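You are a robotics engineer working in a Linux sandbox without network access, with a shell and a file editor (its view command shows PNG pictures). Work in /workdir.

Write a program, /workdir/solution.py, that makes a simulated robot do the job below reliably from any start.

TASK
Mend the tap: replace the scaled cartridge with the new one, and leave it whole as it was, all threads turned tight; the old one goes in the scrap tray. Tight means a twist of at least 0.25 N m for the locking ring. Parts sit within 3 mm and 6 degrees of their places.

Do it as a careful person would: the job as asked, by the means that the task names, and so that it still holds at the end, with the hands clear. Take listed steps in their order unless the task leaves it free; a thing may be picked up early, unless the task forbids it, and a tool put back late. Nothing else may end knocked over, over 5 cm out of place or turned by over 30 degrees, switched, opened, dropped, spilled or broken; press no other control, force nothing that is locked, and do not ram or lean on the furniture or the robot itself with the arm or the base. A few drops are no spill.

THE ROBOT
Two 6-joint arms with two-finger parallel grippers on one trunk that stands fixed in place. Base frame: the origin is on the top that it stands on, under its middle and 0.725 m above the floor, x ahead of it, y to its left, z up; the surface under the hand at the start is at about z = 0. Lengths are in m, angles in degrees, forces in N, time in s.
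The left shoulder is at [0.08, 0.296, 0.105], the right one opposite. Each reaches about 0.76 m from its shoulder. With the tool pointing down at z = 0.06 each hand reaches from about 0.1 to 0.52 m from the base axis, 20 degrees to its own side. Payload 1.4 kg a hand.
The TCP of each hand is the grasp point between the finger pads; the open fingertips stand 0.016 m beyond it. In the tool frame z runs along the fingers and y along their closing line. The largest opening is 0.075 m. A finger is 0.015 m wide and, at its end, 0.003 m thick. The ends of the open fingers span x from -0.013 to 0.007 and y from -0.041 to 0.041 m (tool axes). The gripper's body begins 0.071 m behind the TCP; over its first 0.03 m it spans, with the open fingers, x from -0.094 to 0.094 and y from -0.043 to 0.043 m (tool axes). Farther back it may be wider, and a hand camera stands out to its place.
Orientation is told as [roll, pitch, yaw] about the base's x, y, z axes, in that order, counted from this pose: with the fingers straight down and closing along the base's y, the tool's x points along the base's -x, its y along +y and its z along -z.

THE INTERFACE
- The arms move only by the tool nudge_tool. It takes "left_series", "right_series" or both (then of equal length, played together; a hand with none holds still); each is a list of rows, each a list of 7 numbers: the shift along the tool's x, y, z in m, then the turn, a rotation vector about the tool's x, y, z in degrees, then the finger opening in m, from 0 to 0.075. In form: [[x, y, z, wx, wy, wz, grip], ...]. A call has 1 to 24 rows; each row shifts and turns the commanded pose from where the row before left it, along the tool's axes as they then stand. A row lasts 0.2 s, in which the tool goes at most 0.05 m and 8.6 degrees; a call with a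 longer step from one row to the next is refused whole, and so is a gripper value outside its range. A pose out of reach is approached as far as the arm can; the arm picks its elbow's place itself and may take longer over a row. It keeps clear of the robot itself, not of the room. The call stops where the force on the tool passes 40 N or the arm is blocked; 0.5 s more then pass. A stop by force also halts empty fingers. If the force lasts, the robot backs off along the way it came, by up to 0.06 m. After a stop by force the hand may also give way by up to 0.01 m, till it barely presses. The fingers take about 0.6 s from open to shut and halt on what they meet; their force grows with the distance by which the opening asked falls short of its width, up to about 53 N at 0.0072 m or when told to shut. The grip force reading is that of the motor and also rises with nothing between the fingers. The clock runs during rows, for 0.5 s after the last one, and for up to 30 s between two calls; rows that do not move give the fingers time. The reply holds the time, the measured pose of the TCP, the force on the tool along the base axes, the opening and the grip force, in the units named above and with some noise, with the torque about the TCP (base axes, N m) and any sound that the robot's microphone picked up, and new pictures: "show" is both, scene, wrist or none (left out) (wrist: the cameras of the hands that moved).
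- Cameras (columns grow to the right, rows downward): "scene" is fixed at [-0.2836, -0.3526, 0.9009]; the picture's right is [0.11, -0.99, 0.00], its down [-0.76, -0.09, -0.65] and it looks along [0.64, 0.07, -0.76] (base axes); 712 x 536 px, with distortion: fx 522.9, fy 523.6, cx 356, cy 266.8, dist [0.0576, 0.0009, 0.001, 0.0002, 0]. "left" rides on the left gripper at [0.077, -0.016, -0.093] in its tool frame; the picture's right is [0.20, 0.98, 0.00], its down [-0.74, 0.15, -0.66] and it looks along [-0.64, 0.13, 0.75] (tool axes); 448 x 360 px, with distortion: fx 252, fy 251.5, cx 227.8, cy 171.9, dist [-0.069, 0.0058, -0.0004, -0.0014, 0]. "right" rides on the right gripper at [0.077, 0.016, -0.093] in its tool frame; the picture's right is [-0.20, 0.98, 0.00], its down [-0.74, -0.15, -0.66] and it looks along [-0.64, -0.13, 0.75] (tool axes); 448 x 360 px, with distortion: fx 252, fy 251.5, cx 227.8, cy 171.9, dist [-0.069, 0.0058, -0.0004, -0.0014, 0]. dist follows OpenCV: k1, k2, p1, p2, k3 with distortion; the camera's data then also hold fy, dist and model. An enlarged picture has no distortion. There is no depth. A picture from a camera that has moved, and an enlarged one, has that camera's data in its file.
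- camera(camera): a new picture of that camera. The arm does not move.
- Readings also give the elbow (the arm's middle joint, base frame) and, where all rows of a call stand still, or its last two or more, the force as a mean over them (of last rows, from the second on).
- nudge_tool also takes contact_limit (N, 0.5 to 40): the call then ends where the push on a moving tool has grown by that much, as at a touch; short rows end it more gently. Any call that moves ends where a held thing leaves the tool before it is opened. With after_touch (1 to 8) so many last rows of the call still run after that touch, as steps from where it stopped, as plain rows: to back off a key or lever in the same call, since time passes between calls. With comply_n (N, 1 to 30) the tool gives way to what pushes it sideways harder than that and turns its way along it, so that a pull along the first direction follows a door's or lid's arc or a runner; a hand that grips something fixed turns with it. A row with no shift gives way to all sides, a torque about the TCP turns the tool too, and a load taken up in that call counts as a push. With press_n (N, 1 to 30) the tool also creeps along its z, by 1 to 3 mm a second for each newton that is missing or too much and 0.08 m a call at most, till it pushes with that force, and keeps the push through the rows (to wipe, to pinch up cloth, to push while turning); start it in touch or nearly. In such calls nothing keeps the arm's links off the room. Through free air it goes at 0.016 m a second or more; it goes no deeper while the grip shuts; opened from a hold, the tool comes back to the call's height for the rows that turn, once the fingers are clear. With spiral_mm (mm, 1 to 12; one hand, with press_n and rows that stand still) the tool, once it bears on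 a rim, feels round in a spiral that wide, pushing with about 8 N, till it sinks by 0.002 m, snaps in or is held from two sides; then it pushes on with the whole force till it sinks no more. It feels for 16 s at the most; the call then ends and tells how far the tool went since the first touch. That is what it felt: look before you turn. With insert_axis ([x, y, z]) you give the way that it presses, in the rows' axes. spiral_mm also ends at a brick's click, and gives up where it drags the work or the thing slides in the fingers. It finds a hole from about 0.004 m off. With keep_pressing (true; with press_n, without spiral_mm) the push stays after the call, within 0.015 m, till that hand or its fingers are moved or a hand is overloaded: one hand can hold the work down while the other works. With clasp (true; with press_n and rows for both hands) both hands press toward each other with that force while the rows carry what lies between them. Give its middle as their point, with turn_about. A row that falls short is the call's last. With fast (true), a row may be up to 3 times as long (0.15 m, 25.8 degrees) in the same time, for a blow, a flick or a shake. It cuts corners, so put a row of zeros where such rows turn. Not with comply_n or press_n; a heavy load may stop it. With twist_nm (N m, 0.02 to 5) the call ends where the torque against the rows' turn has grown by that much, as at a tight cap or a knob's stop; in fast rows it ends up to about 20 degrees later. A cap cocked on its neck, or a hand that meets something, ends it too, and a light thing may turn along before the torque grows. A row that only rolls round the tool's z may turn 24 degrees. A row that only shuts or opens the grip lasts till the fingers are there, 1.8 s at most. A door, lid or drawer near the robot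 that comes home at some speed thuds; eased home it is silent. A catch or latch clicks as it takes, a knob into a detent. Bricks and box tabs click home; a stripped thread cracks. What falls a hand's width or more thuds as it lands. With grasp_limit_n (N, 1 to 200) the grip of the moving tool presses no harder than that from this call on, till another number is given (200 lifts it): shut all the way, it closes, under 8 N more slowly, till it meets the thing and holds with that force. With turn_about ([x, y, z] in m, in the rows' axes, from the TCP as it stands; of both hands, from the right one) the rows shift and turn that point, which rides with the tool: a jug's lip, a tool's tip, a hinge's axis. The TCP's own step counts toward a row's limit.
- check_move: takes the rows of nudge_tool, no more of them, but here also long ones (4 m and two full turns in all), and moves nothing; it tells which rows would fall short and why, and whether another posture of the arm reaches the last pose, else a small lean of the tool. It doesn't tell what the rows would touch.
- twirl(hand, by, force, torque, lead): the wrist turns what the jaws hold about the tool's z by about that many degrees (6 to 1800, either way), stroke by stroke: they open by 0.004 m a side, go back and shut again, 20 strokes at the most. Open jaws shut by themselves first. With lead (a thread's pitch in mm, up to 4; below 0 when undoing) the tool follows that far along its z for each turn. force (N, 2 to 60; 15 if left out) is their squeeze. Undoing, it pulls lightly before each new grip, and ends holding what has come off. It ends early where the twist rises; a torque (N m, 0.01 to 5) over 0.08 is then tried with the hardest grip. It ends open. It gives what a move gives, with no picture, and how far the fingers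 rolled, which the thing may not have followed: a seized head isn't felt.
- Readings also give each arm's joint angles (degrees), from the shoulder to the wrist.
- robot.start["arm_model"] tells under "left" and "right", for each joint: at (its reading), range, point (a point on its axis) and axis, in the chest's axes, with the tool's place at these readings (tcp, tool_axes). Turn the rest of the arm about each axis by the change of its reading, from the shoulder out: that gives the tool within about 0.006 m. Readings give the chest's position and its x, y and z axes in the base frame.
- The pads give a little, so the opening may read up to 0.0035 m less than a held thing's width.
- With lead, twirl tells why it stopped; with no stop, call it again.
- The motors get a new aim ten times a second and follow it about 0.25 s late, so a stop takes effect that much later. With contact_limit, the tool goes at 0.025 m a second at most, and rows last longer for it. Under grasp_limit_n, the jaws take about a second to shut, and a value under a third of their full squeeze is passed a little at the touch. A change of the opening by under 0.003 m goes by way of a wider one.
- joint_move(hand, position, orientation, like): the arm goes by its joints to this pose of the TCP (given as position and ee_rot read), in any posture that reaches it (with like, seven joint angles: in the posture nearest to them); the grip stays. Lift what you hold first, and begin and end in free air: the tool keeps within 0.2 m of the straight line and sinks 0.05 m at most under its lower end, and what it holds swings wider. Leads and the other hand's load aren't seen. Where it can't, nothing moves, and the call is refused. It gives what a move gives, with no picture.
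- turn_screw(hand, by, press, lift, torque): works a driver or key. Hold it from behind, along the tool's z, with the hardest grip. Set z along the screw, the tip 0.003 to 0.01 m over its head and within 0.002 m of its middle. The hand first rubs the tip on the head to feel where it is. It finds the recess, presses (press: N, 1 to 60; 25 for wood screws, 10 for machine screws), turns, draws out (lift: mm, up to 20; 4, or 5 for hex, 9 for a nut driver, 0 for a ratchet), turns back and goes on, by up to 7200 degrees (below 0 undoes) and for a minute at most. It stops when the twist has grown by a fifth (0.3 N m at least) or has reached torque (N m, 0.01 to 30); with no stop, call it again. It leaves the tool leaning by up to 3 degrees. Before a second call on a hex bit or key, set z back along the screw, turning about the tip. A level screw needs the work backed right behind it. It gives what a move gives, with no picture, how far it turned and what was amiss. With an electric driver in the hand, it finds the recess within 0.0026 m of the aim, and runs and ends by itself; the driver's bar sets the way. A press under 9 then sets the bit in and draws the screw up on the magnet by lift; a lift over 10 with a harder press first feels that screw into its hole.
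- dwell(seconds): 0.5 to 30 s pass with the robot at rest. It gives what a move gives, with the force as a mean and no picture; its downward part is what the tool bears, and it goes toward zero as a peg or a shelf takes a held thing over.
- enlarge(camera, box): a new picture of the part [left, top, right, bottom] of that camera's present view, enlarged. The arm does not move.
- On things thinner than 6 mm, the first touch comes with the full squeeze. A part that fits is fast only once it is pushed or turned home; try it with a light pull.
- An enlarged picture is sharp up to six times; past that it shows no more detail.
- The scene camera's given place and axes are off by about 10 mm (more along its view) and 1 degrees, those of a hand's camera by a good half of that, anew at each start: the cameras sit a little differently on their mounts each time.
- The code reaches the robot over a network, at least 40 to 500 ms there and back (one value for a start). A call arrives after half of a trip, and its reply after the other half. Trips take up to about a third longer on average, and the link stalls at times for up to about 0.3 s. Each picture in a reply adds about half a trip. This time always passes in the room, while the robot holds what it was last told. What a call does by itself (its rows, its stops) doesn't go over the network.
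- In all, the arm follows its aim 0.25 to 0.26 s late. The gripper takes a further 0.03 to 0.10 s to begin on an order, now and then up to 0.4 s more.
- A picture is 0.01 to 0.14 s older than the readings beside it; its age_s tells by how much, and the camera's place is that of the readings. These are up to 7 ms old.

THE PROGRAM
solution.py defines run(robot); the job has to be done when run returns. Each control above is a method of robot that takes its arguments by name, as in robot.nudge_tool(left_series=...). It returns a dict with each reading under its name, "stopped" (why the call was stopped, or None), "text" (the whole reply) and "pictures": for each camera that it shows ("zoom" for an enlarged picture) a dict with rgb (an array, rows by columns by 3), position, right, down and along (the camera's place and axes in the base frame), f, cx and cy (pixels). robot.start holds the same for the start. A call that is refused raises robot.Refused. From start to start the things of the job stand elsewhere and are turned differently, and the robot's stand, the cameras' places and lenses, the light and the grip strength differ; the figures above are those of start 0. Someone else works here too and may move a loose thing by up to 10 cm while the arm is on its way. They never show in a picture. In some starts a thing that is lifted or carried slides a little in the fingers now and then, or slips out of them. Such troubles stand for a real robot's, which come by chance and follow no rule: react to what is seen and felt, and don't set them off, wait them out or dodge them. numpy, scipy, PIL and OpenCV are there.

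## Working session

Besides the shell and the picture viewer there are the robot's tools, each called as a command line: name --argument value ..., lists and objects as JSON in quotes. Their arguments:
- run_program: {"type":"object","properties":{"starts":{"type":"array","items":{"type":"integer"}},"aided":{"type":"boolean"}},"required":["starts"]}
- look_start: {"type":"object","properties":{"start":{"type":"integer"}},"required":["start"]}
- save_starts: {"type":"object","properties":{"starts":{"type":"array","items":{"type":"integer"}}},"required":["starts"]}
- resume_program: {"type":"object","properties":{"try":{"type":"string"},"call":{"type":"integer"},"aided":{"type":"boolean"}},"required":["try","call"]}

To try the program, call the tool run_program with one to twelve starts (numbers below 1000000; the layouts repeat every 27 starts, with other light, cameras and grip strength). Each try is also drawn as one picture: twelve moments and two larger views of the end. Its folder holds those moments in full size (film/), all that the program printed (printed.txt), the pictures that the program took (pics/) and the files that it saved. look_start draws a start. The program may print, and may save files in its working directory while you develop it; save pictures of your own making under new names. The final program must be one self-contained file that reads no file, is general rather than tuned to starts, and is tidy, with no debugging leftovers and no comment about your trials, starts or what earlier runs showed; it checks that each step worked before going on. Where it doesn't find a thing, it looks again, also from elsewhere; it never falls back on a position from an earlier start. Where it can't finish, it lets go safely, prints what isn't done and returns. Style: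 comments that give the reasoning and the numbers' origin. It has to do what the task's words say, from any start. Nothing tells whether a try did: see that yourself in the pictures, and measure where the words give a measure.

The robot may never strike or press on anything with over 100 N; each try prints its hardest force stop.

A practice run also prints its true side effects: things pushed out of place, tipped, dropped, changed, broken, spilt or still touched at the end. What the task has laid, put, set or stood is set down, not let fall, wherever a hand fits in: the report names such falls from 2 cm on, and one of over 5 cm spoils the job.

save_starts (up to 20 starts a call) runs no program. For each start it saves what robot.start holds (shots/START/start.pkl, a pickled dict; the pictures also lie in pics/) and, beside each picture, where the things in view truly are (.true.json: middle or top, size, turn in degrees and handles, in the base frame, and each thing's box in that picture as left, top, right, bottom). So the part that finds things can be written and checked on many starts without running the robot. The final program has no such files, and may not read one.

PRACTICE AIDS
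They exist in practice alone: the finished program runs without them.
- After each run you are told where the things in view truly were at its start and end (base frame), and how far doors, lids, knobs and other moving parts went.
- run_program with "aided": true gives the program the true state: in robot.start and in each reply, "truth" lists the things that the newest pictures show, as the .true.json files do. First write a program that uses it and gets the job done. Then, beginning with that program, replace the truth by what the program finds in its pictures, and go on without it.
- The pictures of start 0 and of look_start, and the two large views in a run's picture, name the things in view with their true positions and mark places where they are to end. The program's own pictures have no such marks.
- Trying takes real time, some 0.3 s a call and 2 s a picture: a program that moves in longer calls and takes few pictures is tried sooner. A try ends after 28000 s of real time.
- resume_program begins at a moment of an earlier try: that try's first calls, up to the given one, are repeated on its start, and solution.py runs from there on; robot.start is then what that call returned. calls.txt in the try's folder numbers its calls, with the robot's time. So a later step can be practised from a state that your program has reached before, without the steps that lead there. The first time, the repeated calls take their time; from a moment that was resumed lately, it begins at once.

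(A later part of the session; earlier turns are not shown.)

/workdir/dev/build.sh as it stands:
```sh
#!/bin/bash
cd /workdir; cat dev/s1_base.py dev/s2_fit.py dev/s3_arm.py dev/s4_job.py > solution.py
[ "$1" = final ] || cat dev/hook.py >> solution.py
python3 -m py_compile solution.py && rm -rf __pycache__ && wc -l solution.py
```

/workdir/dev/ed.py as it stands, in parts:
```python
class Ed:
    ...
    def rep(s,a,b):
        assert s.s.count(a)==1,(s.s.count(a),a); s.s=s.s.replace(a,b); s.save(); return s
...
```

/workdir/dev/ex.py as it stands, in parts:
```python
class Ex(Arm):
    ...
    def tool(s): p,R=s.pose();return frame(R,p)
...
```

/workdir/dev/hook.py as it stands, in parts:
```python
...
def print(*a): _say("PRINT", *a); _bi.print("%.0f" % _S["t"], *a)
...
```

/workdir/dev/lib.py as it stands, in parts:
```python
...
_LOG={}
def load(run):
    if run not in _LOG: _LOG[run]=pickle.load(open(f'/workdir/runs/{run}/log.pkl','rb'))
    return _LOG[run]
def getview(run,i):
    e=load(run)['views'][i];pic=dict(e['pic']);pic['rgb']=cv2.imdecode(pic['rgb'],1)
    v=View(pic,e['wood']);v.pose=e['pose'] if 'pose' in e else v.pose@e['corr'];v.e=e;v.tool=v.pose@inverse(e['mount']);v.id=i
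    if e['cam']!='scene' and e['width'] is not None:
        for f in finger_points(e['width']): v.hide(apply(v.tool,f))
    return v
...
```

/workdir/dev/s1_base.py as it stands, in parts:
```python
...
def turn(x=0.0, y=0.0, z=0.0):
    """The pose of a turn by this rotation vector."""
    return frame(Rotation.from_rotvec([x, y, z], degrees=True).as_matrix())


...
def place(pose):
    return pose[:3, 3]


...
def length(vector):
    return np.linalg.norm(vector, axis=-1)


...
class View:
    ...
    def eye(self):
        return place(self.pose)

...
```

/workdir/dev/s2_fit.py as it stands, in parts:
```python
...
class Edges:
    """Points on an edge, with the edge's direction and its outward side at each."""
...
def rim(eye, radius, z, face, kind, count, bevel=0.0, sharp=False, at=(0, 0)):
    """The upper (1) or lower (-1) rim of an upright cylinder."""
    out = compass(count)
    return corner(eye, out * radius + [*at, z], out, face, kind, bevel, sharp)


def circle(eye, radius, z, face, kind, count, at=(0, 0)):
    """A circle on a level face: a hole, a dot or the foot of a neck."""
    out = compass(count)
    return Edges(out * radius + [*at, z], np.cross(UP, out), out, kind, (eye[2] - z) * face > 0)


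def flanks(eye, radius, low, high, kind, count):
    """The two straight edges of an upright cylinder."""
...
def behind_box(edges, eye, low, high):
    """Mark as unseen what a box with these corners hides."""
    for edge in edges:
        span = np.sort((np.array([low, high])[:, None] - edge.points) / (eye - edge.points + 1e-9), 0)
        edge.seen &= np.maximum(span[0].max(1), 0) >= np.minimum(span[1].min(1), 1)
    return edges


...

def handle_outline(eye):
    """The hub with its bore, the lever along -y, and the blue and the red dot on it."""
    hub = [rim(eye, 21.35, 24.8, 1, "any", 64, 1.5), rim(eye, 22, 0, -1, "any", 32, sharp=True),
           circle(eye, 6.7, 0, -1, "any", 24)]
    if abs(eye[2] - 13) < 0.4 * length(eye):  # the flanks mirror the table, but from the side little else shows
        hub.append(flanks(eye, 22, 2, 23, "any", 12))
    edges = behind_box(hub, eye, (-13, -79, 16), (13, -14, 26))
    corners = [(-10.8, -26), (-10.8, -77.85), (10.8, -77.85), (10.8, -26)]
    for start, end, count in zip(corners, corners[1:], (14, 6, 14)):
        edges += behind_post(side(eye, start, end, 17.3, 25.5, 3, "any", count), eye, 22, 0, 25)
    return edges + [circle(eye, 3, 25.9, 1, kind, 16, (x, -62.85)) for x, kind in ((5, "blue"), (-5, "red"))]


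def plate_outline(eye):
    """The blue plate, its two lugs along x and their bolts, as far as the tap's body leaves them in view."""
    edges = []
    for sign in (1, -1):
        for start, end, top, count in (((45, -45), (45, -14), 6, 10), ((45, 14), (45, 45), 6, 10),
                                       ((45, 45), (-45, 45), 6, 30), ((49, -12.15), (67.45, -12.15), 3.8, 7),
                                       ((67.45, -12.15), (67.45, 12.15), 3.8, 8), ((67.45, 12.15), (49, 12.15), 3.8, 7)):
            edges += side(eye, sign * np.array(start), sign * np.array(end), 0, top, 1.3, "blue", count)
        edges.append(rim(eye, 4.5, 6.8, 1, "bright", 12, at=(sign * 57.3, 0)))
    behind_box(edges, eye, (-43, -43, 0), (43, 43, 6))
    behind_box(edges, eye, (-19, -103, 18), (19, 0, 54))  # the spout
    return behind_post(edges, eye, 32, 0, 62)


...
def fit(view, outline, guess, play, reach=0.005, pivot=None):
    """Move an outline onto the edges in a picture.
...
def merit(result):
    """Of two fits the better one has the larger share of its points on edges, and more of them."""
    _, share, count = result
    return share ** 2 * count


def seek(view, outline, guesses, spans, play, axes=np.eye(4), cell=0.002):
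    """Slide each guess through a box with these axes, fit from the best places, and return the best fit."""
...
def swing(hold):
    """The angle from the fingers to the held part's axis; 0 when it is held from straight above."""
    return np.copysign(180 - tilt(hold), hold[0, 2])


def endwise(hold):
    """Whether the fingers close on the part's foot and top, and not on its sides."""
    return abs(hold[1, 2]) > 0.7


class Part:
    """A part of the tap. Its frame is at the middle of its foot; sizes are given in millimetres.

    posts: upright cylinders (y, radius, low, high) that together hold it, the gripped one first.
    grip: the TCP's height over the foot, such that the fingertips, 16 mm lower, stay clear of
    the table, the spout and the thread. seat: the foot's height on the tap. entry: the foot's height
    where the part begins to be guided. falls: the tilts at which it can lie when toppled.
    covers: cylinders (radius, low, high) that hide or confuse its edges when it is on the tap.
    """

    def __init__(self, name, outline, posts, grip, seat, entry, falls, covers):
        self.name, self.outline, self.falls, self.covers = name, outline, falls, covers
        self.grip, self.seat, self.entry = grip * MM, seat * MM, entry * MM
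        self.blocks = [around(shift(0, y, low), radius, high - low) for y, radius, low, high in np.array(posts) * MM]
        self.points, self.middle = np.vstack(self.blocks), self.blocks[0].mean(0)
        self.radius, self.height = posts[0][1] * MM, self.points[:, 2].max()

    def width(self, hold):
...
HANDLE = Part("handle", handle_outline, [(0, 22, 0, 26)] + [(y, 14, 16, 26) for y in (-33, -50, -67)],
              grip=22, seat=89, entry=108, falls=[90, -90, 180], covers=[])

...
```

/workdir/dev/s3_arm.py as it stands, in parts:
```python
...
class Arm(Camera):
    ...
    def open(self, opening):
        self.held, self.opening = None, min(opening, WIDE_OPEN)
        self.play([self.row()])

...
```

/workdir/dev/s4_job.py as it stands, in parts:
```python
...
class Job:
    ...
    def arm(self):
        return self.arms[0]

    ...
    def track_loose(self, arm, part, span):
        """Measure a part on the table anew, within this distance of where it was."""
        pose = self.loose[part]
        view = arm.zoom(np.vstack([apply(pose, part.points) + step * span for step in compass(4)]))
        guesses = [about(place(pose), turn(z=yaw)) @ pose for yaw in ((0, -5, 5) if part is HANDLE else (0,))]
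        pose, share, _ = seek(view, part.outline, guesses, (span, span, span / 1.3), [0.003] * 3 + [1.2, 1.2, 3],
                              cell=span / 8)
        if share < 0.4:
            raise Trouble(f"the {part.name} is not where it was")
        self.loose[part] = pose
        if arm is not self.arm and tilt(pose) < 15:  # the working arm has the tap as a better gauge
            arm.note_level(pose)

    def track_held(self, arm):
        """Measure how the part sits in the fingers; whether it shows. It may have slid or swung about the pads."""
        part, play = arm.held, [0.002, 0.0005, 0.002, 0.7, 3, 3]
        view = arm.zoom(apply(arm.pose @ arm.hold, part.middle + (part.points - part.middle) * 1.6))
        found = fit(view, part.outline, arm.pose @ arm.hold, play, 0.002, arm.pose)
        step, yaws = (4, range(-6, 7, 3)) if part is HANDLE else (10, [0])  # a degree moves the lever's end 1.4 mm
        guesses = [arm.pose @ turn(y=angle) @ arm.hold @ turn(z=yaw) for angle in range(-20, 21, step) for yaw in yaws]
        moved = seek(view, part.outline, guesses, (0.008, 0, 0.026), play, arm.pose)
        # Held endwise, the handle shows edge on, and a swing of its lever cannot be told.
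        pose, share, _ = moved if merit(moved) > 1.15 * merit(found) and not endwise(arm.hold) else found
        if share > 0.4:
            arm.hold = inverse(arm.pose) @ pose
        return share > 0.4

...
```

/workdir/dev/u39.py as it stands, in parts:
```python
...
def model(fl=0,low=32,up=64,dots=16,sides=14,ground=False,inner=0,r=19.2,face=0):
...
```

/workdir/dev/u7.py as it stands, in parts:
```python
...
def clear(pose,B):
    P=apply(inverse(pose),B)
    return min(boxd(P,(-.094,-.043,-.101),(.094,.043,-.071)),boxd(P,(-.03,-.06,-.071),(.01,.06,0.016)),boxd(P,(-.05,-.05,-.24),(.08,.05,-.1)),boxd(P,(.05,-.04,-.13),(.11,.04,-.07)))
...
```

```bash
cd /workdir && cat dev/u39.py; cat dev/hook.py
```

```text
import sys; sys.path.insert(0,"/workdir/dev")
from lib import *
import lib, collections, os
from multiprocessing import Pool
def model(fl=0,low=32,up=64,dots=16,sides=14,ground=False,inner=0,r=19.2,face=0):
    def outline(eye):
        hub=[rim(eye,21.35,24.8,1,"any",up,1.5),rim(eye,22,0,-1,"any",low,sharp=True),circle(eye,6.7,0,-1,"any",24)]
        if fl: hub.append(flanks(eye,22,2,23,"any",fl))
        if ground: hub.append(rim(eye,21.35,24.8,1,"ground",up,1.5))
        edges=behind_box(hub,eye,(-13,-79,16),(13,-14,26))
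        corners=[(-10.8,-26),(-10.8,-77.85),(10.8,-77.85),(10.8,-26)]
        for start,end,count in zip(corners,corners[1:],(sides,6,sides)):
            edges+=behind_post(side(eye,start,end,17.3,25.5,3,"any",count),eye,22,0,25)
        if inner: edges.append(circle(eye,r,26,1,"any",inner))
        if face:
            for sg in (1,-1): edges.append(Edges(np.linspace([sg*8.2,-28,25.6],[sg*8.2,-73,25.6],face),np.array([0,1.,0]),np.array([sg,0.,0]),"any",eye[2]>26))
        return edges+[circle(eye,3,25.9,1,kind,dots,(x,-62.85)) for x,kind in ((5,"blue"),(-5,"red"))]
    return outline
VAR=eval(sys.argv[1])
def one(c):
    run,i,pose,old,down=c; v=getview(run,i); out=[]
    for kw in VAR:
        kw=dict(kw);scan=kw.pop('scan',0);ol=model(**kw)
        g=[about(place(pose),turn(z=y))@pose for y in (0,-5,5)]
        r=seek(v,ol,g,(.016,.016,.012),[.003]*3+[1.2,1.2,3],cell=.002)
        if scan:
            p=r[0];ray=unit(apply(p,HANDLE.middle)-v.eye)
            r=max([r]+[fit(v,ol,shift(*ray*d*MM)@p,[.002]*3+[1.2,1.2,3],.0015) for d in scan],key=merit)
        out.append(((r[0][2,3]-down[2,3])*1e3,r[1]))
    if len(lib._LOG)>2: lib._LOG.clear()
    return out
if __name__=="__main__":
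    C=pickle.load(open('/workdir/dev/hcases.pkl','rb'))
    bad={c[0] for c in C if c[3][2,3]-c[4][2,3]<-.0045}
    C=[c for k,c in enumerate(C) if (c[0] in bad or k%8==0) and c[0][-3:] not in ('143','135')]
    R=np.array(Pool(2).map(one,C,8)); print(len(C)); pickle.dump((C,R),open('/tmp/u39.pkl','wb'))
    p=lambda x: np.percentile(x,[0,3,16,50,84,97,100]).round(1)
    for k,kw in enumerate(VAR): print(kw,p(R[:,k,0]),'out',int((abs(R[:,k,0]+1.5)>3).sum()),"share",p(R[:,k,1]*100)[[0,1,3]])


# ======================= development hooks (not in the final file)
import pickle as _pk, time as _tm, re as _re, traceback as _tb, builtins as _bi, functools as _ft
np.set_printoptions(precision=1, suppress=True, linewidth=250)
_log = open("log.txt", "w"); _FITS = []; _VIEWS = []; _S = dict(depth=0, t=0.0, job=None, n=0)
def _say(*a): _log.write("%6.1f %s%s\n" % (_S["t"], " " * _S["depth"], " ".join(map(str, a)))); _log.flush()
def print(*a): _say("PRINT", *a); _bi.print("%.0f" % _S["t"], *a)
def _eul(T): return Rotation.from_matrix(T[:3, :3]).as_euler("xyz", degrees=True)
def _show(x):
    if isinstance(x, np.ndarray) and x.shape == (4, 4): return f"<{place(x) * 1000}{_eul(x)}>"
    if isinstance(x, np.ndarray) and x.size <= 3: return str(x * 1000)
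    if isinstance(x, (Part, Camera)): return x.name
    if isinstance(x, (list, tuple)): return "(" + ",".join(_show(i) for i in x[:4]) + ")"
    if isinstance(x, (float, np.floating)): return "%.4g" % x
    return str(x) if isinstance(x, (int, bool, str, np.integer, np.bool_, type(None))) else "."
class _Robot:
    def __init__(s, r): s._r = r; s.start = r.start; s.Refused = r.Refused; s.last = {}
    def __getattr__(s, name):
        def call(**k):
            if _S["t"] > _TEST.get("cap", 2200): raise RuntimeError("time cap")
            r = getattr(s._r, name)(**k); _S["n"] += 1; _S["t"] = r.get("time", _S["t"])
            if name == "nudge_tool":
                h = "left" if "left_series" in k else "right"; rows = np.array(k[h + "_series"])
                ex = [l for l in r["text"].split("\n") if not l.startswith(("left", "right", "time", "chest"))]
                _say(f"#{_S['n']} {h[0]} {len(rows)}r d={rows[:, :3].sum(0) * 1000} w={rows[:, 3:6].sum(0)} g={rows[-1, 6] * 1000:.0f}", {a: b for a, b in k.items() if "series" not in a} or "",
                     f"-> p={np.array(r[h + '_position']) * 1000} e={r[h + '_ee_rot']} F={r[h + '_wrist_force']} Tz={r[h + '_ft_torque'][2]} o={r[h + '_opening'] * 1000:.1f}", *[e[:150] for e in ex])
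            elif name == "check_move":
                if "short" in r["text"]: _say(f"#{_S['n']} check", r["text"][:130])
            elif name in ("camera", "enlarge"):
                T = r.get("truth"); s.last = {t["name"]: t for t in (T if isinstance(T, list) else T["things"])} if T else {}
                _S["truth"] = s.last
            else: _say(f"#{_S['n']}", name, k, r["text"][-200:])
            return r
        return call
def _trace(cls, names):
    for name in names:
        if not hasattr(cls, name): continue
        def wrap(f, name):
            @_ft.wraps(f)
            def g(self, *a, **k):
                _say(name.upper(), *map(_show, a)); _S["depth"] += 1; _S.setdefault("stack", []).append(name)
                try: out = f(self, *a, **k)
                finally: _S["depth"] -= 1; _S["stack"].pop()
                if out is not None and not isinstance(out, View): _say("=", _show(out))
                return out
            return g
        setattr(cls, name, wrap(getattr(cls, name), name))
_trace(Job, [n for n, f in vars(Job).items() if callable(f) and n not in ("__init__", "look", "look_round", "righted", "at_tap", "nearest_arm", "obstacles", "open_hand", "mistaken", "holds", "stances", "plate_in_view", "clear_height", "foot_height", "work", "roll", "pose_of", "place_of", "upward", "coaxial", "make_way", "insist")])
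_trace(Arm, ["calibrate", "press"])
_settle = Arm.settle
def _st(self, goal, tolerance=0.001, *a, **k):
    out = _settle(self, goal, tolerance, *a, **k)
    if out: _say("settled", _S["stack"][-1], "tol %.1f over %.1f miss %.1f" % (tolerance * 1000, (self.pose[2, 3] - goal[2, 3]) * 1000, length(place(self.pose) - place(goal)) * 1000))
    return out
Arm.settle = _st
_vinit = View.__init__
def _vi(self, picture, wood=None): _vinit(self, picture, wood); self.picture = picture; self.id = -1
View.__init__ = _vi
def _shot(cls):
    f = cls.shoot
    def g(self, box=None):
        v = f(self, box)
        if cls is Camera and isinstance(self, Arm): return v
        v.id = len(_VIEWS); j = _S["job"]
        _VIEWS.append(dict(pic={k: (cv2.imencode(".jpg", x, [cv2.IMWRITE_JPEG_QUALITY, 96, cv2.IMWRITE_JPEG_SAMPLING_FACTOR, cv2.IMWRITE_JPEG_SAMPLING_FACTOR_444])[1] if k == "rgb" else x) for k, x in v.picture.items()}, pose=v.pose, wood=v.wood, cam=self.name, n=_S["n"], t=_S["t"], where=list(_S.get("stack", [])), truth=_S.get("truth"),
                       stack={p.name: T for p, T in j.stack.items()} if j else None, held=getattr(getattr(self, "held", None), "name", None), hold=getattr(self, "hold", None), tap=j.tap if j else None, sag=getattr(self, "sag", None),
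                       width=getattr(self, "width", None), mount=getattr(self, "mount", np.eye(4))))
        return v
    cls.shoot = g
_shot(Camera); _shot(Arm)
_fit = fit; _seek = seek
def _note(tag, view, outline, guess, out):
    d = inverse(guess) @ out[0]
    _say(f"{tag} v{view.id} {outline.__name__[:-8]} {out[1]:.2f}/{out[2]} moved {place(d) * 1000}{angles(d)} -> {_show(out[0])}")
    _FITS.append(dict(v=view.id, name=outline.__name__, guess=guess, pose=out[0], share=out[1], count=out[2], where=list(_S.get("stack", [])), px=[p[2].astype(np.float16) for p in project(view, outline, out[0])]))
def fit(view, outline, guess, *a, **k):
    out = _fit(view, outline, guess, *a, **k)
    if not _S.get("seeking"): _note("fit", view, outline, guess, out)
    return out
def seek(view, outline, guesses, *a, **k):
    _S["seeking"] = True
    try: out = _seek(view, outline, guesses, *a, **k)
    finally: _S["seeking"] = False
    _note("seek", view, outline, guesses[0], out)
    return out
_init = Job.__init__
def _ini(self, robot): _init(self, robot); _S["job"] = self
Job.__init__ = _ini
import os as _os, json as _js
_TEST = _js.load(open("/workdir/dev/test.json")) if _os.path.exists("/workdir/dev/test.json") else {}
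_pick = Job.pick_up
def _pk_up(self, arm, part, hold):
    _pick(self, arm, part, hold)
    rng = _S.setdefault("rng", np.random.default_rng(int(self.scene.robot.start["pictures"]["scene"]["rgb"].sum())))
    todo = _S.setdefault("drops", [n for n in _TEST.get("drop", []) if rng.random() < _TEST.get("p", 1)])
    if part.name not in todo: return
    todo.remove(part.name)
    spot = self.free_spot([arm], part, []); b, r = arm.polar(shift(*spot))[:2]
    if rng.random() < _TEST.get("natural", .5):
        rows = arm.rows(arm.route(arm.pose, arm.above(arm.from_polar(b, r, HIGH, 10))), 0.045, 8.5); k = int(rng.integers(0, max(1, len(rows) - 2)))
        rows = rows[:k + 3]
        for row in rows[k:]: row[6] = 0.07
        print("TEST natural drop", part.name, k, len(rows)); arm.play(rows + rows[-1:] * 0 + [[0.] * 6 + [0.07]])
    else:
        roll = rng.choice([-90, 90, 0] if part is HANDLE else [0, 0, 45]); out = rng.uniform(55, 80); z = rng.uniform(.075, .11)
        arm.travel(arm.from_polar(b, max(r, .3), HIGH, 12, 0, roll)); arm.move([arm.from_polar(b, max(r, .3) + .02, HIGH, out, 0, roll), arm.from_polar(b, max(r, .3) + .02, z, out, 0, roll)])
        print("TEST tilted drop", part.name, roll, round(out), round(z, 3)); held = arm.held; arm.held = None
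        arm.play([[0.] * 6 + [0.075], [0., 0, -.04, 0, 0, 0, .075]]); arm.opening = .075; arm.move([arm.from_polar(b, max(r, .3), HIGH, out, 0, roll), arm.from_polar(b, max(r, .3), HIGH, 12, 0, roll)])
        arm.opening = 0.; arm.held = held; raise Trouble("test drop " + part.name)
Job.pick_up = _pk_up
if _TEST.get("cycle"):
    _ini0 = Job.__init__
    def _ini1(self, robot):
        _ini0(self, robot); self.undone = [(self.strip, HANDLE), (self.strip, DOME), (self.refit, DOME), (self.refit, HANDLE)] * _TEST["cycle"]
    Job.__init__ = _ini1
_run = run
def run(robot):
    try: _run(_Robot(robot))
    except Exception:
        _say("CRASH"); _say(_tb.format_exc()); _bi.print(_tb.format_exc()[-900:])
    finally:
        _pk.dump(dict(views=_VIEWS, fits=_FITS), open("log.pkl", "wb"))
```

```bash
cd /workdir && cat dev/u38.py; cat dev/lib.py; ls runs | sed 's/_start.*//' | uniq -c; nproc
```

```text
# close looks at the upright handle: foot height against the height at set-down, by model variant
import sys; sys.path.insert(0,"/workdir/dev")
from lib import *
import lib, collections, os
from multiprocessing import Pool
def cases():
    for d in sorted(glob.glob("/workdir/runs/01[689]_start*")+glob.glob("/workdir/runs/02[2-9]_start*")):
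        run=d.split("/")[-1]
        if not os.path.exists(d+'/log.pkl'): continue
        D=load(run); V=D["views"]; L=open(d+'/log.txt').read().split('\n'); import re
        # set-down heights: tool z at contact less the hold's height
        downs=[];last=None;inset=False
        for l in L:
            if 'SET_DOWN' in l: inset=True
            q=re.search(r'p=\[(.*?)\] e=\[(.*?)\]',l)
            if q: last=(np.array(q[1].split(),float),np.array(q[2].split(','),float))
            if 'LET_GO' in l and inset: downs.append((float(l.split()[0]),last));inset=False
        n=0;used=0
        for f in D["fits"]:
            if f["v"]<0: continue
            v=V[f["v"]]
            if f["name"]=="handle_outline" and f["where"][-1]=="track_loose" and f["pose"][2,2]>.97 and f["share"]>.4:
                prev=[g for g in D["fits"] if g["name"]=="handle_outline" and g["where"][-1]=="track_held" and "set_down" in g["where"] and g["v"]<f["v"]]
                if not prev: continue
                pv=V[prev[-1]["v"]];t,(p,e)=next(((t,x) for t,x in downs if t>pv["t"]),(None,(None,None)))
                if t is None or pv["cam"]!=v["cam"] or not any(abs(t-w["t"])<40 and w["held"]=="handle" for w in V[max(0,prev[-1]["v"]-1):prev[-1]["v"]+1]): continue
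                first=[g for g in D["fits"] if g["name"]=="handle_outline" and g["where"][-1]=="track_held" and "pick_up" in g["where"] and g["v"]<=prev[-1]["v"]]
                fv=V[[g for g in first if g["v"]==first[-1]["v"]][0]["v"]]
                hold=fv["hold"]
                if abs(swing(hold))>15: continue
                down=frame(Rotation.from_euler("xyz",e,degrees=True).as_matrix()@HANGING,p/1000)@hold
                if apart(place(down),place(f["pose"]))>.03: continue
                used+=1
                if used<=9: yield run,f["v"],f["guess"],f["pose"],down
        lib._LOG.clear()
if __name__=="__main__":
    C=list(cases()); pickle.dump(C,open('/workdir/dev/hcases.pkl','wb')); print(len(C))
    by=collections.defaultdict(list)
    for run,i,g,p,d in C: by[run].append("%.0f"%((p[2,3]-d[2,3])*1e3))
    print(' | '.join(r[:3]+r[9:]+': '+' '.join(v) for r,v in by.items()))
import sys,pickle,glob,json,time
sys.path.insert(0,'/workdir/dev')
for f in ('s1_base','s2_fit'): exec(compile(open(f'/workdir/dev/{f}.py').read(),f,'exec'))
from layouts import layout
np.set_printoptions(precision=1,suppress=True,linewidth=220)
def draw(view,outline,pose,scale=1,im=None,col=(0,255,0)):
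    if im is None: im=cv2.resize(view.rgb.astype(np.uint8),None,fx=scale,fy=scale,interpolation=cv2.INTER_CUBIC)[...,::-1].copy()
    for k,p,px,n in project(view,outline,pose):
        for u in px[view.shows(px)]: cv2.circle(im,tuple(int(a) for a in np.round(((u+.5)*scale-.5)*16)),10,col,-1,cv2.LINE_AA,4)
    return im
def sheet(ims,cols,out='/tmp/m.png',H=300):
    o=[]
    for im in ims:
        t=None
        if isinstance(im,tuple): im,t=im
        W=int(H*1.25);s=min(H/im.shape[0],W/im.shape[1]);im=cv2.resize(im,None,fx=s,fy=s,interpolation=cv2.INTER_AREA if s<1 else cv2.INTER_CUBIC)
        c=np.zeros((H,W,3),np.uint8);c[:im.shape[0],:im.shape[1]]=im[:H,:W]
        if t: cv2.putText(c,t,(3,12),0,0.45,(0,255,255),1)
        o.append(c)
    while len(o)%cols: o.append(o[0]*0)
    cv2.imwrite(out,np.vstack([np.hstack(o[i:i+cols]) for i in range(0,len(o),cols)]))
def eul(T): return Rotation.from_matrix(T[:3,:3]).as_euler('xyz',degrees=True)
def calibrate(items,make,p0,reach=.0015,sig=3.,free=None,rounds=4):
    """items: (view,pose); make(p)->outline. Joint fit of p (and of the poses if free=play)."""
    from scipy.optimize import least_squares
    p=np.array(p0,float);poses=[T for v,T in items];N=len(p)
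    for rd in range(rounds):
        rows=[];rhs=[]
        Hs=np.eye(N)/sig**2;gs=(p-p0)/sig**2;alle=[]
        for k,(v,_) in enumerate(items):
            T=poses[k]
            if free is not None: T=poses[k]=fit(v,make(p),T,free,reach)[0]
            eye=apply(inverse(T),v.eye)/MM;E0=make(p)(eye);Es=[make(p+.01*d)(eye) for d in np.eye(N)]
            J=[];e=[];w=[];Jp=[]
            for j,ed in enumerate(E0):
                m=ed.seen
                if not m.any(): continue
                X=ed.points[m]*MM;px=v.pixels(apply(T,X));a=v.pixels(apply(T,X+1e-4*ed.along[m]));o=v.pixels(apply(T,X+1e-4*ed.outward[m]))
                n=unit(a-px+1e-9)[:,::-1]*[1,-1];n*=np.sign((n*(o-px)).sum(1))[:,None];sc=v.scale(apply(T,X.mean(0)))*MM
                off,sl=nearest_rise(v.contrast(ed.kind),px,n,max(1.5,reach/MM*sc*(1 if rd<rounds-1 else .6)))
                w.append(np.clip((sl-1.5)/3,0,1)*v.shows(px,3));e.append(-off/sc)
                J.append(np.stack([((v.pixels(apply(T,Ei[j].points[m]*MM))-px)*n).sum(1)/.01/sc for Ei in Es],1))
                Jp.append(np.stack([((v.pixels(apply(T@shift(*d[:3]*MM*.01)@turn(*d[3:]*.01),X))-px)*n).sum(1)/.01/sc for d in np.eye(6)],1))
            if not J: continue
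            J,e,w,Jp=map(np.concatenate,(J,e,w,Jp));s=.6 if rd<2 else .3;alle.append(e[w>0]);w=w/(1+(e/s)**2)**2/s**2/4
            H=J.T@(w[:,None]*J);g=J.T@(w*e)
            if free is not None:
                A=Jp.T@(w[:,None]*Jp)+np.diag(1/(np.array(free)*[1e3,1e3,1e3,1,1,1])**2);B=Jp.T@(w[:,None]*J)
                H-=B.T@np.linalg.solve(A,B);g-=B.T@np.linalg.solve(A,Jp.T@(w*e))
            Hs+=H;gs+=g
        p=p-np.linalg.solve(Hs,gs)
        print(np.round(p,2).tolist(),'med %.3f'%np.median(np.abs(np.concatenate(alle))))
    print('sd',np.round(np.sqrt(np.diag(np.linalg.inv(Hs))),2).tolist())
    return p,poses
_LOG={}
def load(run):
    if run not in _LOG: _LOG[run]=pickle.load(open(f'/workdir/runs/{run}/log.pkl','rb'))
    return _LOG[run]
def getview(run,i):
    e=load(run)['views'][i];pic=dict(e['pic']);pic['rgb']=cv2.imdecode(pic['rgb'],1)
    v=View(pic,e['wood']);v.pose=e['pose'] if 'pose' in e else v.pose@e['corr'];v.e=e;v.tool=v.pose@inverse(e['mount']);v.id=i
    if e['cam']!='scene' and e['width'] is not None:
        for f in finger_points(e['width']): v.hide(apply(v.tool,f))
    return v
PARTS={p.name:p for p in (OLD,NEW,RING,DOME,HANDLE)}
def draw2(view,outline,pose,k=1.5):
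    """green: on an edge, red: edge elsewhere, blue: no edge"""
    im=cv2.resize(view.rgb.astype(np.uint8),None,fx=k,fy=k,interpolation=cv2.INTER_CUBIC)[...,::-1].copy();sc=view.scale(place(pose))
    for kind,p,px,n in project(view,outline,pose):
        off,sl=nearest_rise(view.contrast(kind),px,n,max(1.5,.0007*sc))
        for u,o,s,m in zip(px,off,sl,view.shows(px,3)):
            if m: cv2.circle(im,tuple(int(a) for a in np.round(((u+.5)*k-.5)*16)),24,(255,80,0) if s<=1.5 else (0,255,0) if abs(o)<max(.7,.0003*sc) else (0,0,255),-1,cv2.LINE_AA,4)
    return im
      1 003
      1 004
      4 005
      1 006
      1 007
      1 008
      1 009
      4 010
      2 011
      3 012
      6 013
     12 014
     12 015
     12 016
     12 017
     12 018
     12 019
     12 020
     12 021
      3 022
2
```

```bash
cd /workdir && cp -r dev/s?_*.py /tmp/ && mkdir -p dev/old22 && cp dev/s?_*.py dev/old22/ && cat > dev/u43.py <<'EOF'
# track_held of the handle: plain against rich outline
import sys; sys.path.insert(0,"/workdir/dev")
from lib import *
import lib, os
from multiprocessing import Pool
sys.argv=sys.argv[:1]+["[]"]
from u39 import model
OLS=[handle_outline,model(inner=48,face=10,fl=10,low=64)]
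def held(v,tool,hold,ol):
    play=[0.002,0.0005,0.002,0.7,3,3]
    found=fit(v,ol,tool@hold,play,0.002,tool)
    g=[tool@turn(y=a)@hold@turn(z=y) for a in range(-20,21,4) for y in range(-6,7,3)]
    moved=seek(v,ol,g,(0.008,0,0.026),play,tool)
    p,s,_=moved if merit(moved)>1.15*merit(found) else found
    return inverse(tool)@p,s
def one(run):
    D=load(run);out=[]
    for i,e in enumerate(D['views']):
        if e['held']=='handle' and e['where'] and e['where'][-1]=='track_held' and not endwise(e['hold']):
            if len(out)>=5 and 'put_on' not in e['where']: continue
            if len(out)>=8: break
            v=getview(run,i);out.append((run,i,e['hold'],e['width'],e['where'],[held(v,v.tool,e['hold'],ol) for ol in OLS]))
    lib._LOG.clear();return out
if __name__=="__main__":
    runs=[d.split('/')[-1] for d in sorted(glob.glob("/workdir/runs/01[89]_start*")+glob.glob("/workdir/runs/022_start*")) if os.path.exists(d+'/log.pkl')]
    R=sum(Pool(2).map(one,runs,1),[]);pickle.dump(R,open('/tmp/u43.pkl','wb'));print(len(R))
    d=np.array([(place(r[5][1][0])-place(r[5][0][0]))*1e3 for r in R]);print(np.percentile(d,[0,3,16,50,84,97,100],axis=0).T)
    print([np.percentile([r[5][k][1]*100 for r in R],[0,3,16,50]) for k in (0,1)])
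    for r,x in zip(R,d):
        if length(x)>2: print(r[0],r[1],r[4][-2],'w%.1f'%(r[3]*1e3),place(r[2])*1e3,*[f"{place(h)*1e3} sw{swing(h):.0f} {s:.2f}" for h,s in r[5]])
EOF
time python3 dev/u43.py
```

```text
190
[[-2.4 -0.5 -0.   0.1  0.3  3.2  6.8]
 [-0.5 -0.2 -0.   0.   0.1  0.2  0.4]
 [-6.3 -2.6 -0.3 -0.1  0.   1.5  3.2]]
[array([22.4, 57.1, 68.1, 76.8]), array([19.8, 53.6, 60.6, 67.8])]
018_start111 15 set_down w43.2 [ 4.3 -0.1 18.9] [ 4.1  0.1 18.8] sw-0 0.77 [ 2.1 -0.  18.9] sw-1 0.67
018_start111 145 pick_up w41.7 [ 2.4 -0.  23.6] [ 9.9  0.1 16.9] sw-0 0.78 [11.6 -0.2 14.3] sw-3 0.70
018_start111 146 put_on w41.7 [ 8.6  0.1 18.3] [ 8.7  0.1 18.1] sw0 0.69 [11.7 -0.1 13.9] sw-3 0.67
018_start114 125 put_on w43.1 [-0.6 -0.1 20. ] [-5.2 -0.1 22.8] sw11 0.54 [-1.3 -0.2 22.1] sw3 0.56
018_start114 127 put_on w43.1 [-4.4 -0.1 22.3] [-4.3 -0.1 22.3] sw9 0.56 [-1.1  0.1 22.3] sw3 0.56
018_start122 102 pick_up w43.7 [-4.3 -0.  25.7] [-4.5 -0.1 25.8] sw1 0.63 [-1.5  0.1 23.5] sw-4 0.75
018_start127 13 set_down w43.7 [ 0.4  0.  21.8] [-0.8  0.1 22.9] sw2 0.68 [ 0.9 -0.  21.4] sw-0 0.72
018_start127 250 pick_up w43.9 [ 0.1 -0.  22. ] [ 1.2 -0.1 19.7] sw-2 0.84 [-0.6  0.3 21.3] sw1 0.54
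019_start136 16 set_down w43.8 [ 0.4  0.1 22.1] [-1.2  0.1 48.7] sw10 0.35 [ 5.7 -0.2 49.8] sw-5 0.36
019_start143 49 pick_up w42.9 [ 0.7  0.  21. ] [ 1.7  0.  21.2] sw-1 0.48 [-0.7  0.1 23. ] sw3 0.48
019_start143 103 put_on w43.2 [ 0.5 -0.  22. ] [ 0.1 -0.2 24.3] sw3 0.66 [ 0.2  0.1 21.8] sw3 0.61
019_start143 105 put_on w43.2 [-4.6 -0.2 23. ] [ 0.   0.2 22.2] sw3 0.78 [ 0.2 -0.3 24.2] sw2 0.54
019_start147 58 put_on w42.9 [-1.7  0.3 24.3] [-4.1  0.5 28.5] sw-0 0.72 [-0.3  0.3 24.6] sw-2 0.59
019_start147 60 put_on w42.9 [-5.2  0.3 29.9] [-5.1  0.5 29.8] sw1 0.72 [-0.   0.4 23.6] sw-3 0.67
019_start147 62 put_on w43.0 [-5.   0.5 29.7] [-5.2  0.7 28.4] sw2 0.69 [-1.6  0.9 24.5] sw-1 0.61
019_start149 17 set_down w43.6 [ 0.2  0.1 20.6] [-2.  -0.1 22.4] sw3 0.68 [ 0.   0.1 20.8] sw1 0.58
019_start149 47 pick_up w43.3 [ 1.6 -0.  20.9] [ 1.6  0.2 21. ] sw-1 0.71 [ 3.1  0.  19.6] sw-3 0.70
019_start155 16 set_down w42.9 [ 0.6 -0.6 21.8] [-3.  -0.8 24.8] sw5 0.67 [ 0.3 -0.8 22.2] sw0 0.59
022_start192 31 pick_up w43.2 [ 1.1 -0.  21.2] [ 0.4 -0.4 23.5] sw2 0.67 [ 1.7 -0.4 21.3] sw-0 0.63
022_start192 34 set_down w43.2 [ 0.6 -0.3 23.1] [ 3.2 -0.3 18.7] sw-2 0.74 [ 1.3 -0.4 21.9] sw1 0.60
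022_start192 157 put_on w43.0 [-1.4 -0.3 19.9] [-1.4 -0.4 20. ] sw1 0.66 [ 0.1 -0.  17.3] sw-2 0.67
real	2m22.752s
user	4m32.954s
sys	0m1.436s
```

```bash
cd /workdir && cat > /tmp/e.py <<'EOF'
exec(open('/workdir/dev/ed.py').read())
e=Ed('s2_fit')
e.rep('''def plate_outline(eye):''','''def handle_closeup(eye):
    """The handle with its faint lines too: the foot, the flanks and the borders of its flat top.

    Close up, the bare outline can settle on these, and the handle then seems up to 13 mm farther than it is.
    """
    hub = [rim(eye, 22, 0, -1, "any", 32, sharp=True), flanks(eye, 22, 2, 23, "any", 10)]
    top = [Edges(np.linspace([x, -28, 25.6], [x, -73, 25.6], 10), [0, 1, 0], [np.sign(x), 0, 0], "any", eye[2] > 26)
           for x in (-8.2, 8.2)]
    return handle_outline(eye) + behind_box(hub, eye, *LEVER) + top + [circle(eye, 19.2, 26, 1, "any", 48)]


def plate_outline(eye):''')
e.rep('''def handle_outline(eye):''','''LEVER = (-13, -79, 16), (13, -14, 26)  # the corners of a box round the handle's lever


def handle_outline(eye):''')
e.rep('behind_box(hub, eye, (-13, -79, 16), (13, -14, 26))','behind_box(hub, eye, *LEVER)')
e.rep('''    covers: cylinders (radius, low, high) that hide or confuse its edges when it is on the tap.
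''','''    covers: cylinders (radius, low, high) that hide or confuse its edges when it is on the tap.
    closeup: the outline for when it is at or between the fingers, if that is another one.
''')
e.rep('''falls, covers):
        self.name, self.outline, self.falls, self.covers = name, outline, falls, covers
''','''falls, covers, closeup=None):
        self.name, self.outline, self.closeup = name, outline, closeup or outline
        self.falls, self.covers = falls, covers
''')
e.rep('''falls=[90, -90, 180], covers=[])''','''falls=[90, -90, 180], covers=[], closeup=handle_closeup)''')
e=Ed('s4_job')
e.rep('seek(view, part.outline, guesses, (span, span, span / 1.3)','seek(view, part.closeup, guesses, (span, span, span / 1.3)')
e.rep('found = fit(view, part.outline, arm.pose @ arm.hold','found = fit(view, part.closeup, arm.pose @ arm.hold')
e.rep('moved = seek(view, part.outline, guesses, (0.008','moved = seek(view, part.closeup, guesses, (0.008')
EOF
cat dev/ed.py; python3 /tmp/e.py && dev/build.sh && grep -n closeup dev/s*.py
```

```text
class Ed:
    def __init__(s,f): s.f='/workdir/dev/'+f+'.py'; s.s=open(s.f).read()
    def rep(s,a,b):
        assert s.s.count(a)==1,(s.s.count(a),a); s.s=s.s.replace(a,b); s.save(); return s
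    def between(s,a,b,new):
        i=s.s.index(a); j=s.s.index(b,i); s.s=s.s[:i]+new+s.s[j:]; s.save(); return s
    def save(s): open(s.f,'w').write(s.s)
1913 solution.py
dev/s2_fit.py:143:def handle_closeup(eye):
dev/s2_fit.py:330:    closeup: the outline for when it is at or between the fingers, if that is another one.
dev/s2_fit.py:333:    def __init__(self, name, outline, posts, grip, seat, entry, falls, covers, closeup=None):
dev/s2_fit.py:334:        self.name, self.outline, self.closeup = name, outline, closeup or outline
dev/s2_fit.py:373:              grip=22, seat=89, entry=108, falls=[90, -90, 180], covers=[], closeup=handle_closeup)
dev/s4_job.py:218:        pose, share, _ = seek(view, part.closeup, guesses, (span, span, span / 1.3), [0.003] * 3 + [1.2, 1.2, 3],
dev/s4_job.py:230:        found = fit(view, part.closeup, arm.pose @ arm.hold, play, 0.002, arm.pose)
dev/s4_job.py:233:        moved = seek(view, part.closeup, guesses, (0.008, 0, 0.026), play, arm.pose)
```

run_program --starts '[201,202,203,204,205,206,207,208,209,210,211,212]'

```text
start 201: the program ran to its end; ended at 675 s after 464 calls; force stops 0; side effects: none; picture: runs/023_start201/film.png
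truly, at the start (base frame, m): new cartridge middle [0.137, 0.023, 0.033], turned -75.0 degrees; cover dome middle [0.124, 0.159, 0.07], turned 45.0 degrees; tap handle middle [0.144, 0.139, 0.103], turned 45.0 degrees; scrap tray top [0.561, 0.315, 0.004], turned 72.0 degrees; scrap tray middle [0.561, 0.315, 0.011], turned 72.0 degrees
truly, at the end (base frame, m): cover dome middle [0.124, 0.159, 0.07], turned 45.0 degrees; tap handle middle [0.144, 0.139, 0.103], turned 45.0 degrees; scaled cartridge middle [0.556, 0.318, 0.037], turned 108.0 degrees; scrap tray top [0.561, 0.315, 0.004], turned 72.0 degrees; leaflet middle [-0.059, 0.487, 0.133], turned 29.0 degrees; scrap tray middle [0.561, 0.315, 0.011], turned 72.0 degrees
675 The tap is mended.

start 202: the simulator could not run this start; take another

start 203: the program ran to its end; ended at 537 s after 425 calls; force stops 0; side effects: none; picture: runs/023_start203/film.png
truly, at the start (base frame, m): new cartridge middle [0.214, 0.045, 0.033], turned -168.0 degrees; cover dome middle [0.265, -0.088, 0.07], turned -45.0 degrees; tap handle middle [0.245, -0.108, 0.103], turned -45.0 degrees; scrap tray top [0.483, -0.479, 0.004], turned -83.0 degrees; scrap tray middle [0.483, -0.479, 0.011], turned -83.0 degrees; leaflet middle [0.477, 0.116, 0.133], turned -48.0 degrees
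truly, at the end (base frame, m): cover dome middle [0.265, -0.088, 0.07], turned -57.0 degrees; tap handle middle [0.245, -0.108, 0.103], turned -45.0 degrees; scaled cartridge middle [0.487, -0.478, 0.037], turned -114.0 degrees; scrap tray top [0.483, -0.479, 0.004], turned -83.0 degrees; leaflet middle [0.477, 0.116, 0.133], turned -48.0 degrees; scrap tray middle [0.483, -0.479, 0.011], turned -83.0 degrees
482 Trouble: the handle is not where it was.
537 The tap is mended.

start 204: the program ran to its end; ended at 562 s after 409 calls; force stops 0; side effects: none; picture: runs/023_start204/film.png
truly, at the start (base frame, m): new cartridge middle [0.105, -0.055, 0.033], turned -169.0 degrees; cover dome middle [0.301, -0.194, 0.07], turned -45.0 degrees; tap handle middle [0.281, -0.214, 0.103], turned -45.0 degrees; scrap tray top [0.466, -0.649, 0.004], turned -59.0 degrees; leaflet middle [0.571, -0.065, 0.133], turned -36.0 degrees; scrap tray middle [0.466, -0.649, 0.011], turned -59.0 degrees
truly, at the end (base frame, m): cover dome middle [0.301, -0.194, 0.07], turned -38.0 degrees; tap handle middle [0.281, -0.214, 0.103], turned -45.0 degrees; scaled cartridge middle [0.467, -0.646, 0.037], turned -117.0 degrees; scrap tray top [0.466, -0.649, 0.004], turned -59.0 degrees; leaflet middle [0.574, -0.063, 0.133], turned -37.0 degrees; scrap tray middle [0.466, -0.649, 0.011], turned -59.0 degrees
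279 Trouble: the locking ring is not where it was.
562 The tap is mended.

start 205: the program ran to its end; ended at 631 s after 403 calls; force stops 0; side effects: none; picture: runs/023_start205/film.png
truly, at the start (base frame, m): new cartridge middle [0.092, 0.04, 0.033], turned 117.0 degrees; cover dome middle [0.23, -0.194, 0.07], turned -45.0 degrees; tap handle middle [0.21, -0.214, 0.103], turned -45.0 degrees; scrap tray top [0.372, -0.45, 0.004], turned -74.0 degrees; scrap tray middle [0.372, -0.45, 0.011], turned -74.0 degrees; leaflet middle [0.372, 0.071, 0.133], turned -42.0 degrees
truly, at the end (base frame, m): cover dome middle [0.23, -0.194, 0.07], turned -41.0 degrees; tap handle middle [0.21, -0.214, 0.103], turned -45.0 degrees; scaled cartridge middle [0.372, -0.453, 0.037], turned -102.0 degrees; scrap tray top [0.372, -0.45, 0.004], turned -74.0 degrees; leaflet middle [0.372, 0.071, 0.133], turned -42.0 degrees; scrap tray middle [0.372, -0.45, 0.011], turned -74.0 degrees
631 The tap is mended.

start 206: the program ran to its end; ended at 601 s after 456 calls; force stops 0; side effects: none; picture: runs/023_start206/film.png
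truly, at the start (base frame, m): new cartridge middle [0.191, -0.017, 0.033], turned -34.0 degrees; cover dome middle [0.275, -0.05, 0.07], turned -90.0 degrees; tap handle middle [0.247, -0.05, 0.103], turned -90.0 degrees; scrap tray top [0.153, -0.484, 0.004], turned -119.0 degrees; leaflet middle [0.552, 0.015, 0.133], turned -103.0 degrees; scrap tray middle [0.153, -0.484, 0.011], turned -119.0 degrees
truly, at the end (base frame, m): cover dome middle [0.275, -0.05, 0.07], turned -159.0 degrees; tap handle middle [0.247, -0.05, 0.103], turned -89.0 degrees; scaled cartridge middle [0.149, -0.488, 0.037], turned 160.0 degrees; scrap tray top [0.153, -0.484, 0.004], turned -119.0 degrees; scrap tray middle [0.153, -0.484, 0.011], turned -119.0 degrees; leaflet middle [0.552, 0.015, 0.133], turned -103.0 degrees
262 Trouble: the new cartridge slipped.
600 The tap is mended.

start 207: the program ran to its end; ended at 715 s after 459 calls; force stops 0; side effects: none; picture: runs/023_start207/film.png
truly, at the start (base frame, m): new cartridge middle [0.362, 0.307, 0.033], turned 7.0 degrees; cover dome middle [0.275, -0.05, 0.07], turned -90.0 degrees; tap handle middle [0.247, -0.05, 0.103], turned -90.0 degrees; scrap tray top [0.215, -0.495, 0.004], turned -123.0 degrees; scrap tray middle [0.215, -0.495, 0.011], turned -123.0 degrees; leaflet middle [0.59, 0.041, 0.133], turned -91.0 degrees
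truly, at the end (base frame, m): new cartridge middle [0.275, -0.05, 0.075], turned -93.0 degrees; locking ring middle [0.275, -0.05, 0.069], turned -94.0 degrees; cover dome middle [0.275, -0.05, 0.07], turned -94.0 degrees; tap handle middle [0.247, -0.05, 0.103], turned -90.0 degrees; scaled cartridge middle [0.214, -0.491, 0.037], turned 168.0 degrees; scrap tray top [0.215, -0.495, 0.004], turned -123.0 degrees; scrap tray middle [0.215, -0.495, 0.011], turned -123.0 degrees; leaflet middle [0.59, 0.041, 0.133], turned -91.0 degrees
287 Trouble: the new cartridge is not where it was.
715 The tap is mended.

start 208: the program ran to its end; ended at 695 s after 406 calls; force stops 0; side effects: none; picture: runs/023_start208/film.png
truly, at the start (base frame, m): new cartridge middle [0.149, 0.017, 0.033], turned -60.0 degrees; cover dome middle [0.301, -0.124, 0.07], turned -45.0 degrees; tap handle middle [0.281, -0.144, 0.103], turned -45.0 degrees; scrap tray top [0.421, -0.56, 0.004], turned -42.0 degrees; scrap tray middle [0.421, -0.56, 0.011], turned -42.0 degrees; leaflet middle [0.621, 0.017, 0.133], turned -35.0 degrees
truly, at the end (base frame, m): cover dome middle [0.301, -0.124, 0.07], turned -51.0 degrees; tap handle middle [0.281, -0.143, 0.103], turned -45.0 degrees; scaled cartridge middle [0.42, -0.561, 0.037], turned -166.0 degrees; scrap tray top [0.421, -0.56, 0.004], turned -42.0 degrees; scrap tray middle [0.421, -0.56, 0.011], turned -42.0 degrees; leaflet middle [0.621, 0.017, 0.133], turned -35.0 degrees
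695 The tap is mended.

start 209: the program ran to its end; ended at 585 s after 405 calls; force stops 0; side effects: none; picture: runs/023_start209/film.png
truly, at the start (base frame, m): new cartridge middle [0.363, -0.13, 0.033], turned -149.0 degrees; cover dome middle [0.225, -0.2, 0.07], turned -90.0 degrees; tap handle middle [0.197, -0.2, 0.103], turned -90.0 degrees; leaflet middle [0.539, -0.13, 0.133], turned -92.0 degrees; scrap tray middle [0.092, -0.515, 0.011], turned -87.0 degrees
truly, at the end (base frame, m): cover dome middle [0.225, -0.2, 0.07], turned -93.0 degrees; tap handle middle [0.197, -0.2, 0.103], turned -90.0 degrees; scrap tray middle [0.092, -0.515, 0.011], turned -87.0 degrees; leaflet middle [0.539, -0.13, 0.133], turned -92.0 degrees
585 The tap is mended.

start 210: the program ran to its end; ended at 537 s after 419 calls; force stops 0; side effects: none; picture: runs/023_start210/film.png
truly, at the start (base frame, m): new cartridge middle [0.083, -0.108, 0.033], turned 66.0 degrees; cover dome middle [0.23, -0.124, 0.07], turned -45.0 degrees; tap handle middle [0.21, -0.144, 0.103], turned -45.0 degrees; scrap tray top [0.282, -0.492, 0.004], turned -22.0 degrees; scrap tray middle [0.282, -0.492, 0.011], turned -22.0 degrees; leaflet middle [0.505, 0.116, 0.133], turned -39.0 degrees
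truly, at the end (base frame, m): cover dome middle [0.23, -0.124, 0.07], turned -51.0 degrees; tap handle middle [0.21, -0.143, 0.103], turned -45.0 degrees; scaled cartridge middle [0.28, -0.493, 0.037], turned -131.0 degrees; scrap tray top [0.282, -0.492, 0.004], turned -22.0 degrees; scrap tray middle [0.282, -0.492, 0.011], turned -22.0 degrees; leaflet middle [0.505, 0.116, 0.133], turned -39.0 degrees
537 The tap is mended.

start 211: the program ran to its end; ended at 567 s after 413 calls; force stops 0; side effects: none; picture: runs/023_start211/film.png
truly, at the start (base frame, m): new cartridge middle [0.221, -0.098, 0.033], turned 18.0 degrees; cover dome middle [0.371, -0.194, 0.07], turned -45.0 degrees; tap handle middle [0.351, -0.214, 0.103], turned -45.0 degrees; scrap tray top [0.595, -0.596, 0.004], turned -46.0 degrees; leaflet middle [0.525, 0.092, 0.133], turned -63.0 degrees; scrap tray middle [0.595, -0.596, 0.011], turned -46.0 degrees
truly, at the end (base frame, m): cover dome middle [0.371, -0.194, 0.07], turned -44.0 degrees; tap handle middle [0.351, -0.214, 0.103], turned -45.0 degrees; scaled cartridge middle [0.573, -0.58, 0.037], turned -89.0 degrees; scrap tray top [0.595, -0.596, 0.004], turned -46.0 degrees; leaflet middle [0.525, 0.092, 0.133], turned -63.0 degrees
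567 The tap is mended.

start 212: the program ran to its end; ended at 549 s after 414 calls; force stops 0; side effects: none; picture: runs/023_start212/film.png
truly, at the start (base frame, m): new cartridge middle [0.131, 0.118, 0.033], turned 161.0 degrees; cover dome middle [0.265, -0.159, 0.07], turned -45.0 degrees; tap handle middle [0.245, -0.179, 0.103], turned -45.0 degrees; scrap tray top [0.275, -0.548, 0.004], turned -69.0 degrees; scrap tray middle [0.275, -0.548, 0.011], turned -69.0 degrees; leaflet middle [0.522, 0.06, 0.133], turned -65.0 degrees
truly, at the end (base frame, m): cover dome middle [0.265, -0.159, 0.07], turned -49.0 degrees; tap handle middle [0.245, -0.179, 0.103], turned -45.0 degrees; scaled cartridge middle [0.277, -0.547, 0.037], turned -129.0 degrees; scrap tray top [0.275, -0.548, 0.004], turned -69.0 degrees; scrap tray middle [0.275, -0.548, 0.011], turned -69.0 degrees; leaflet middle [0.522, 0.06, 0.133], turned -65.0 degrees
549 The tap is mended.
```

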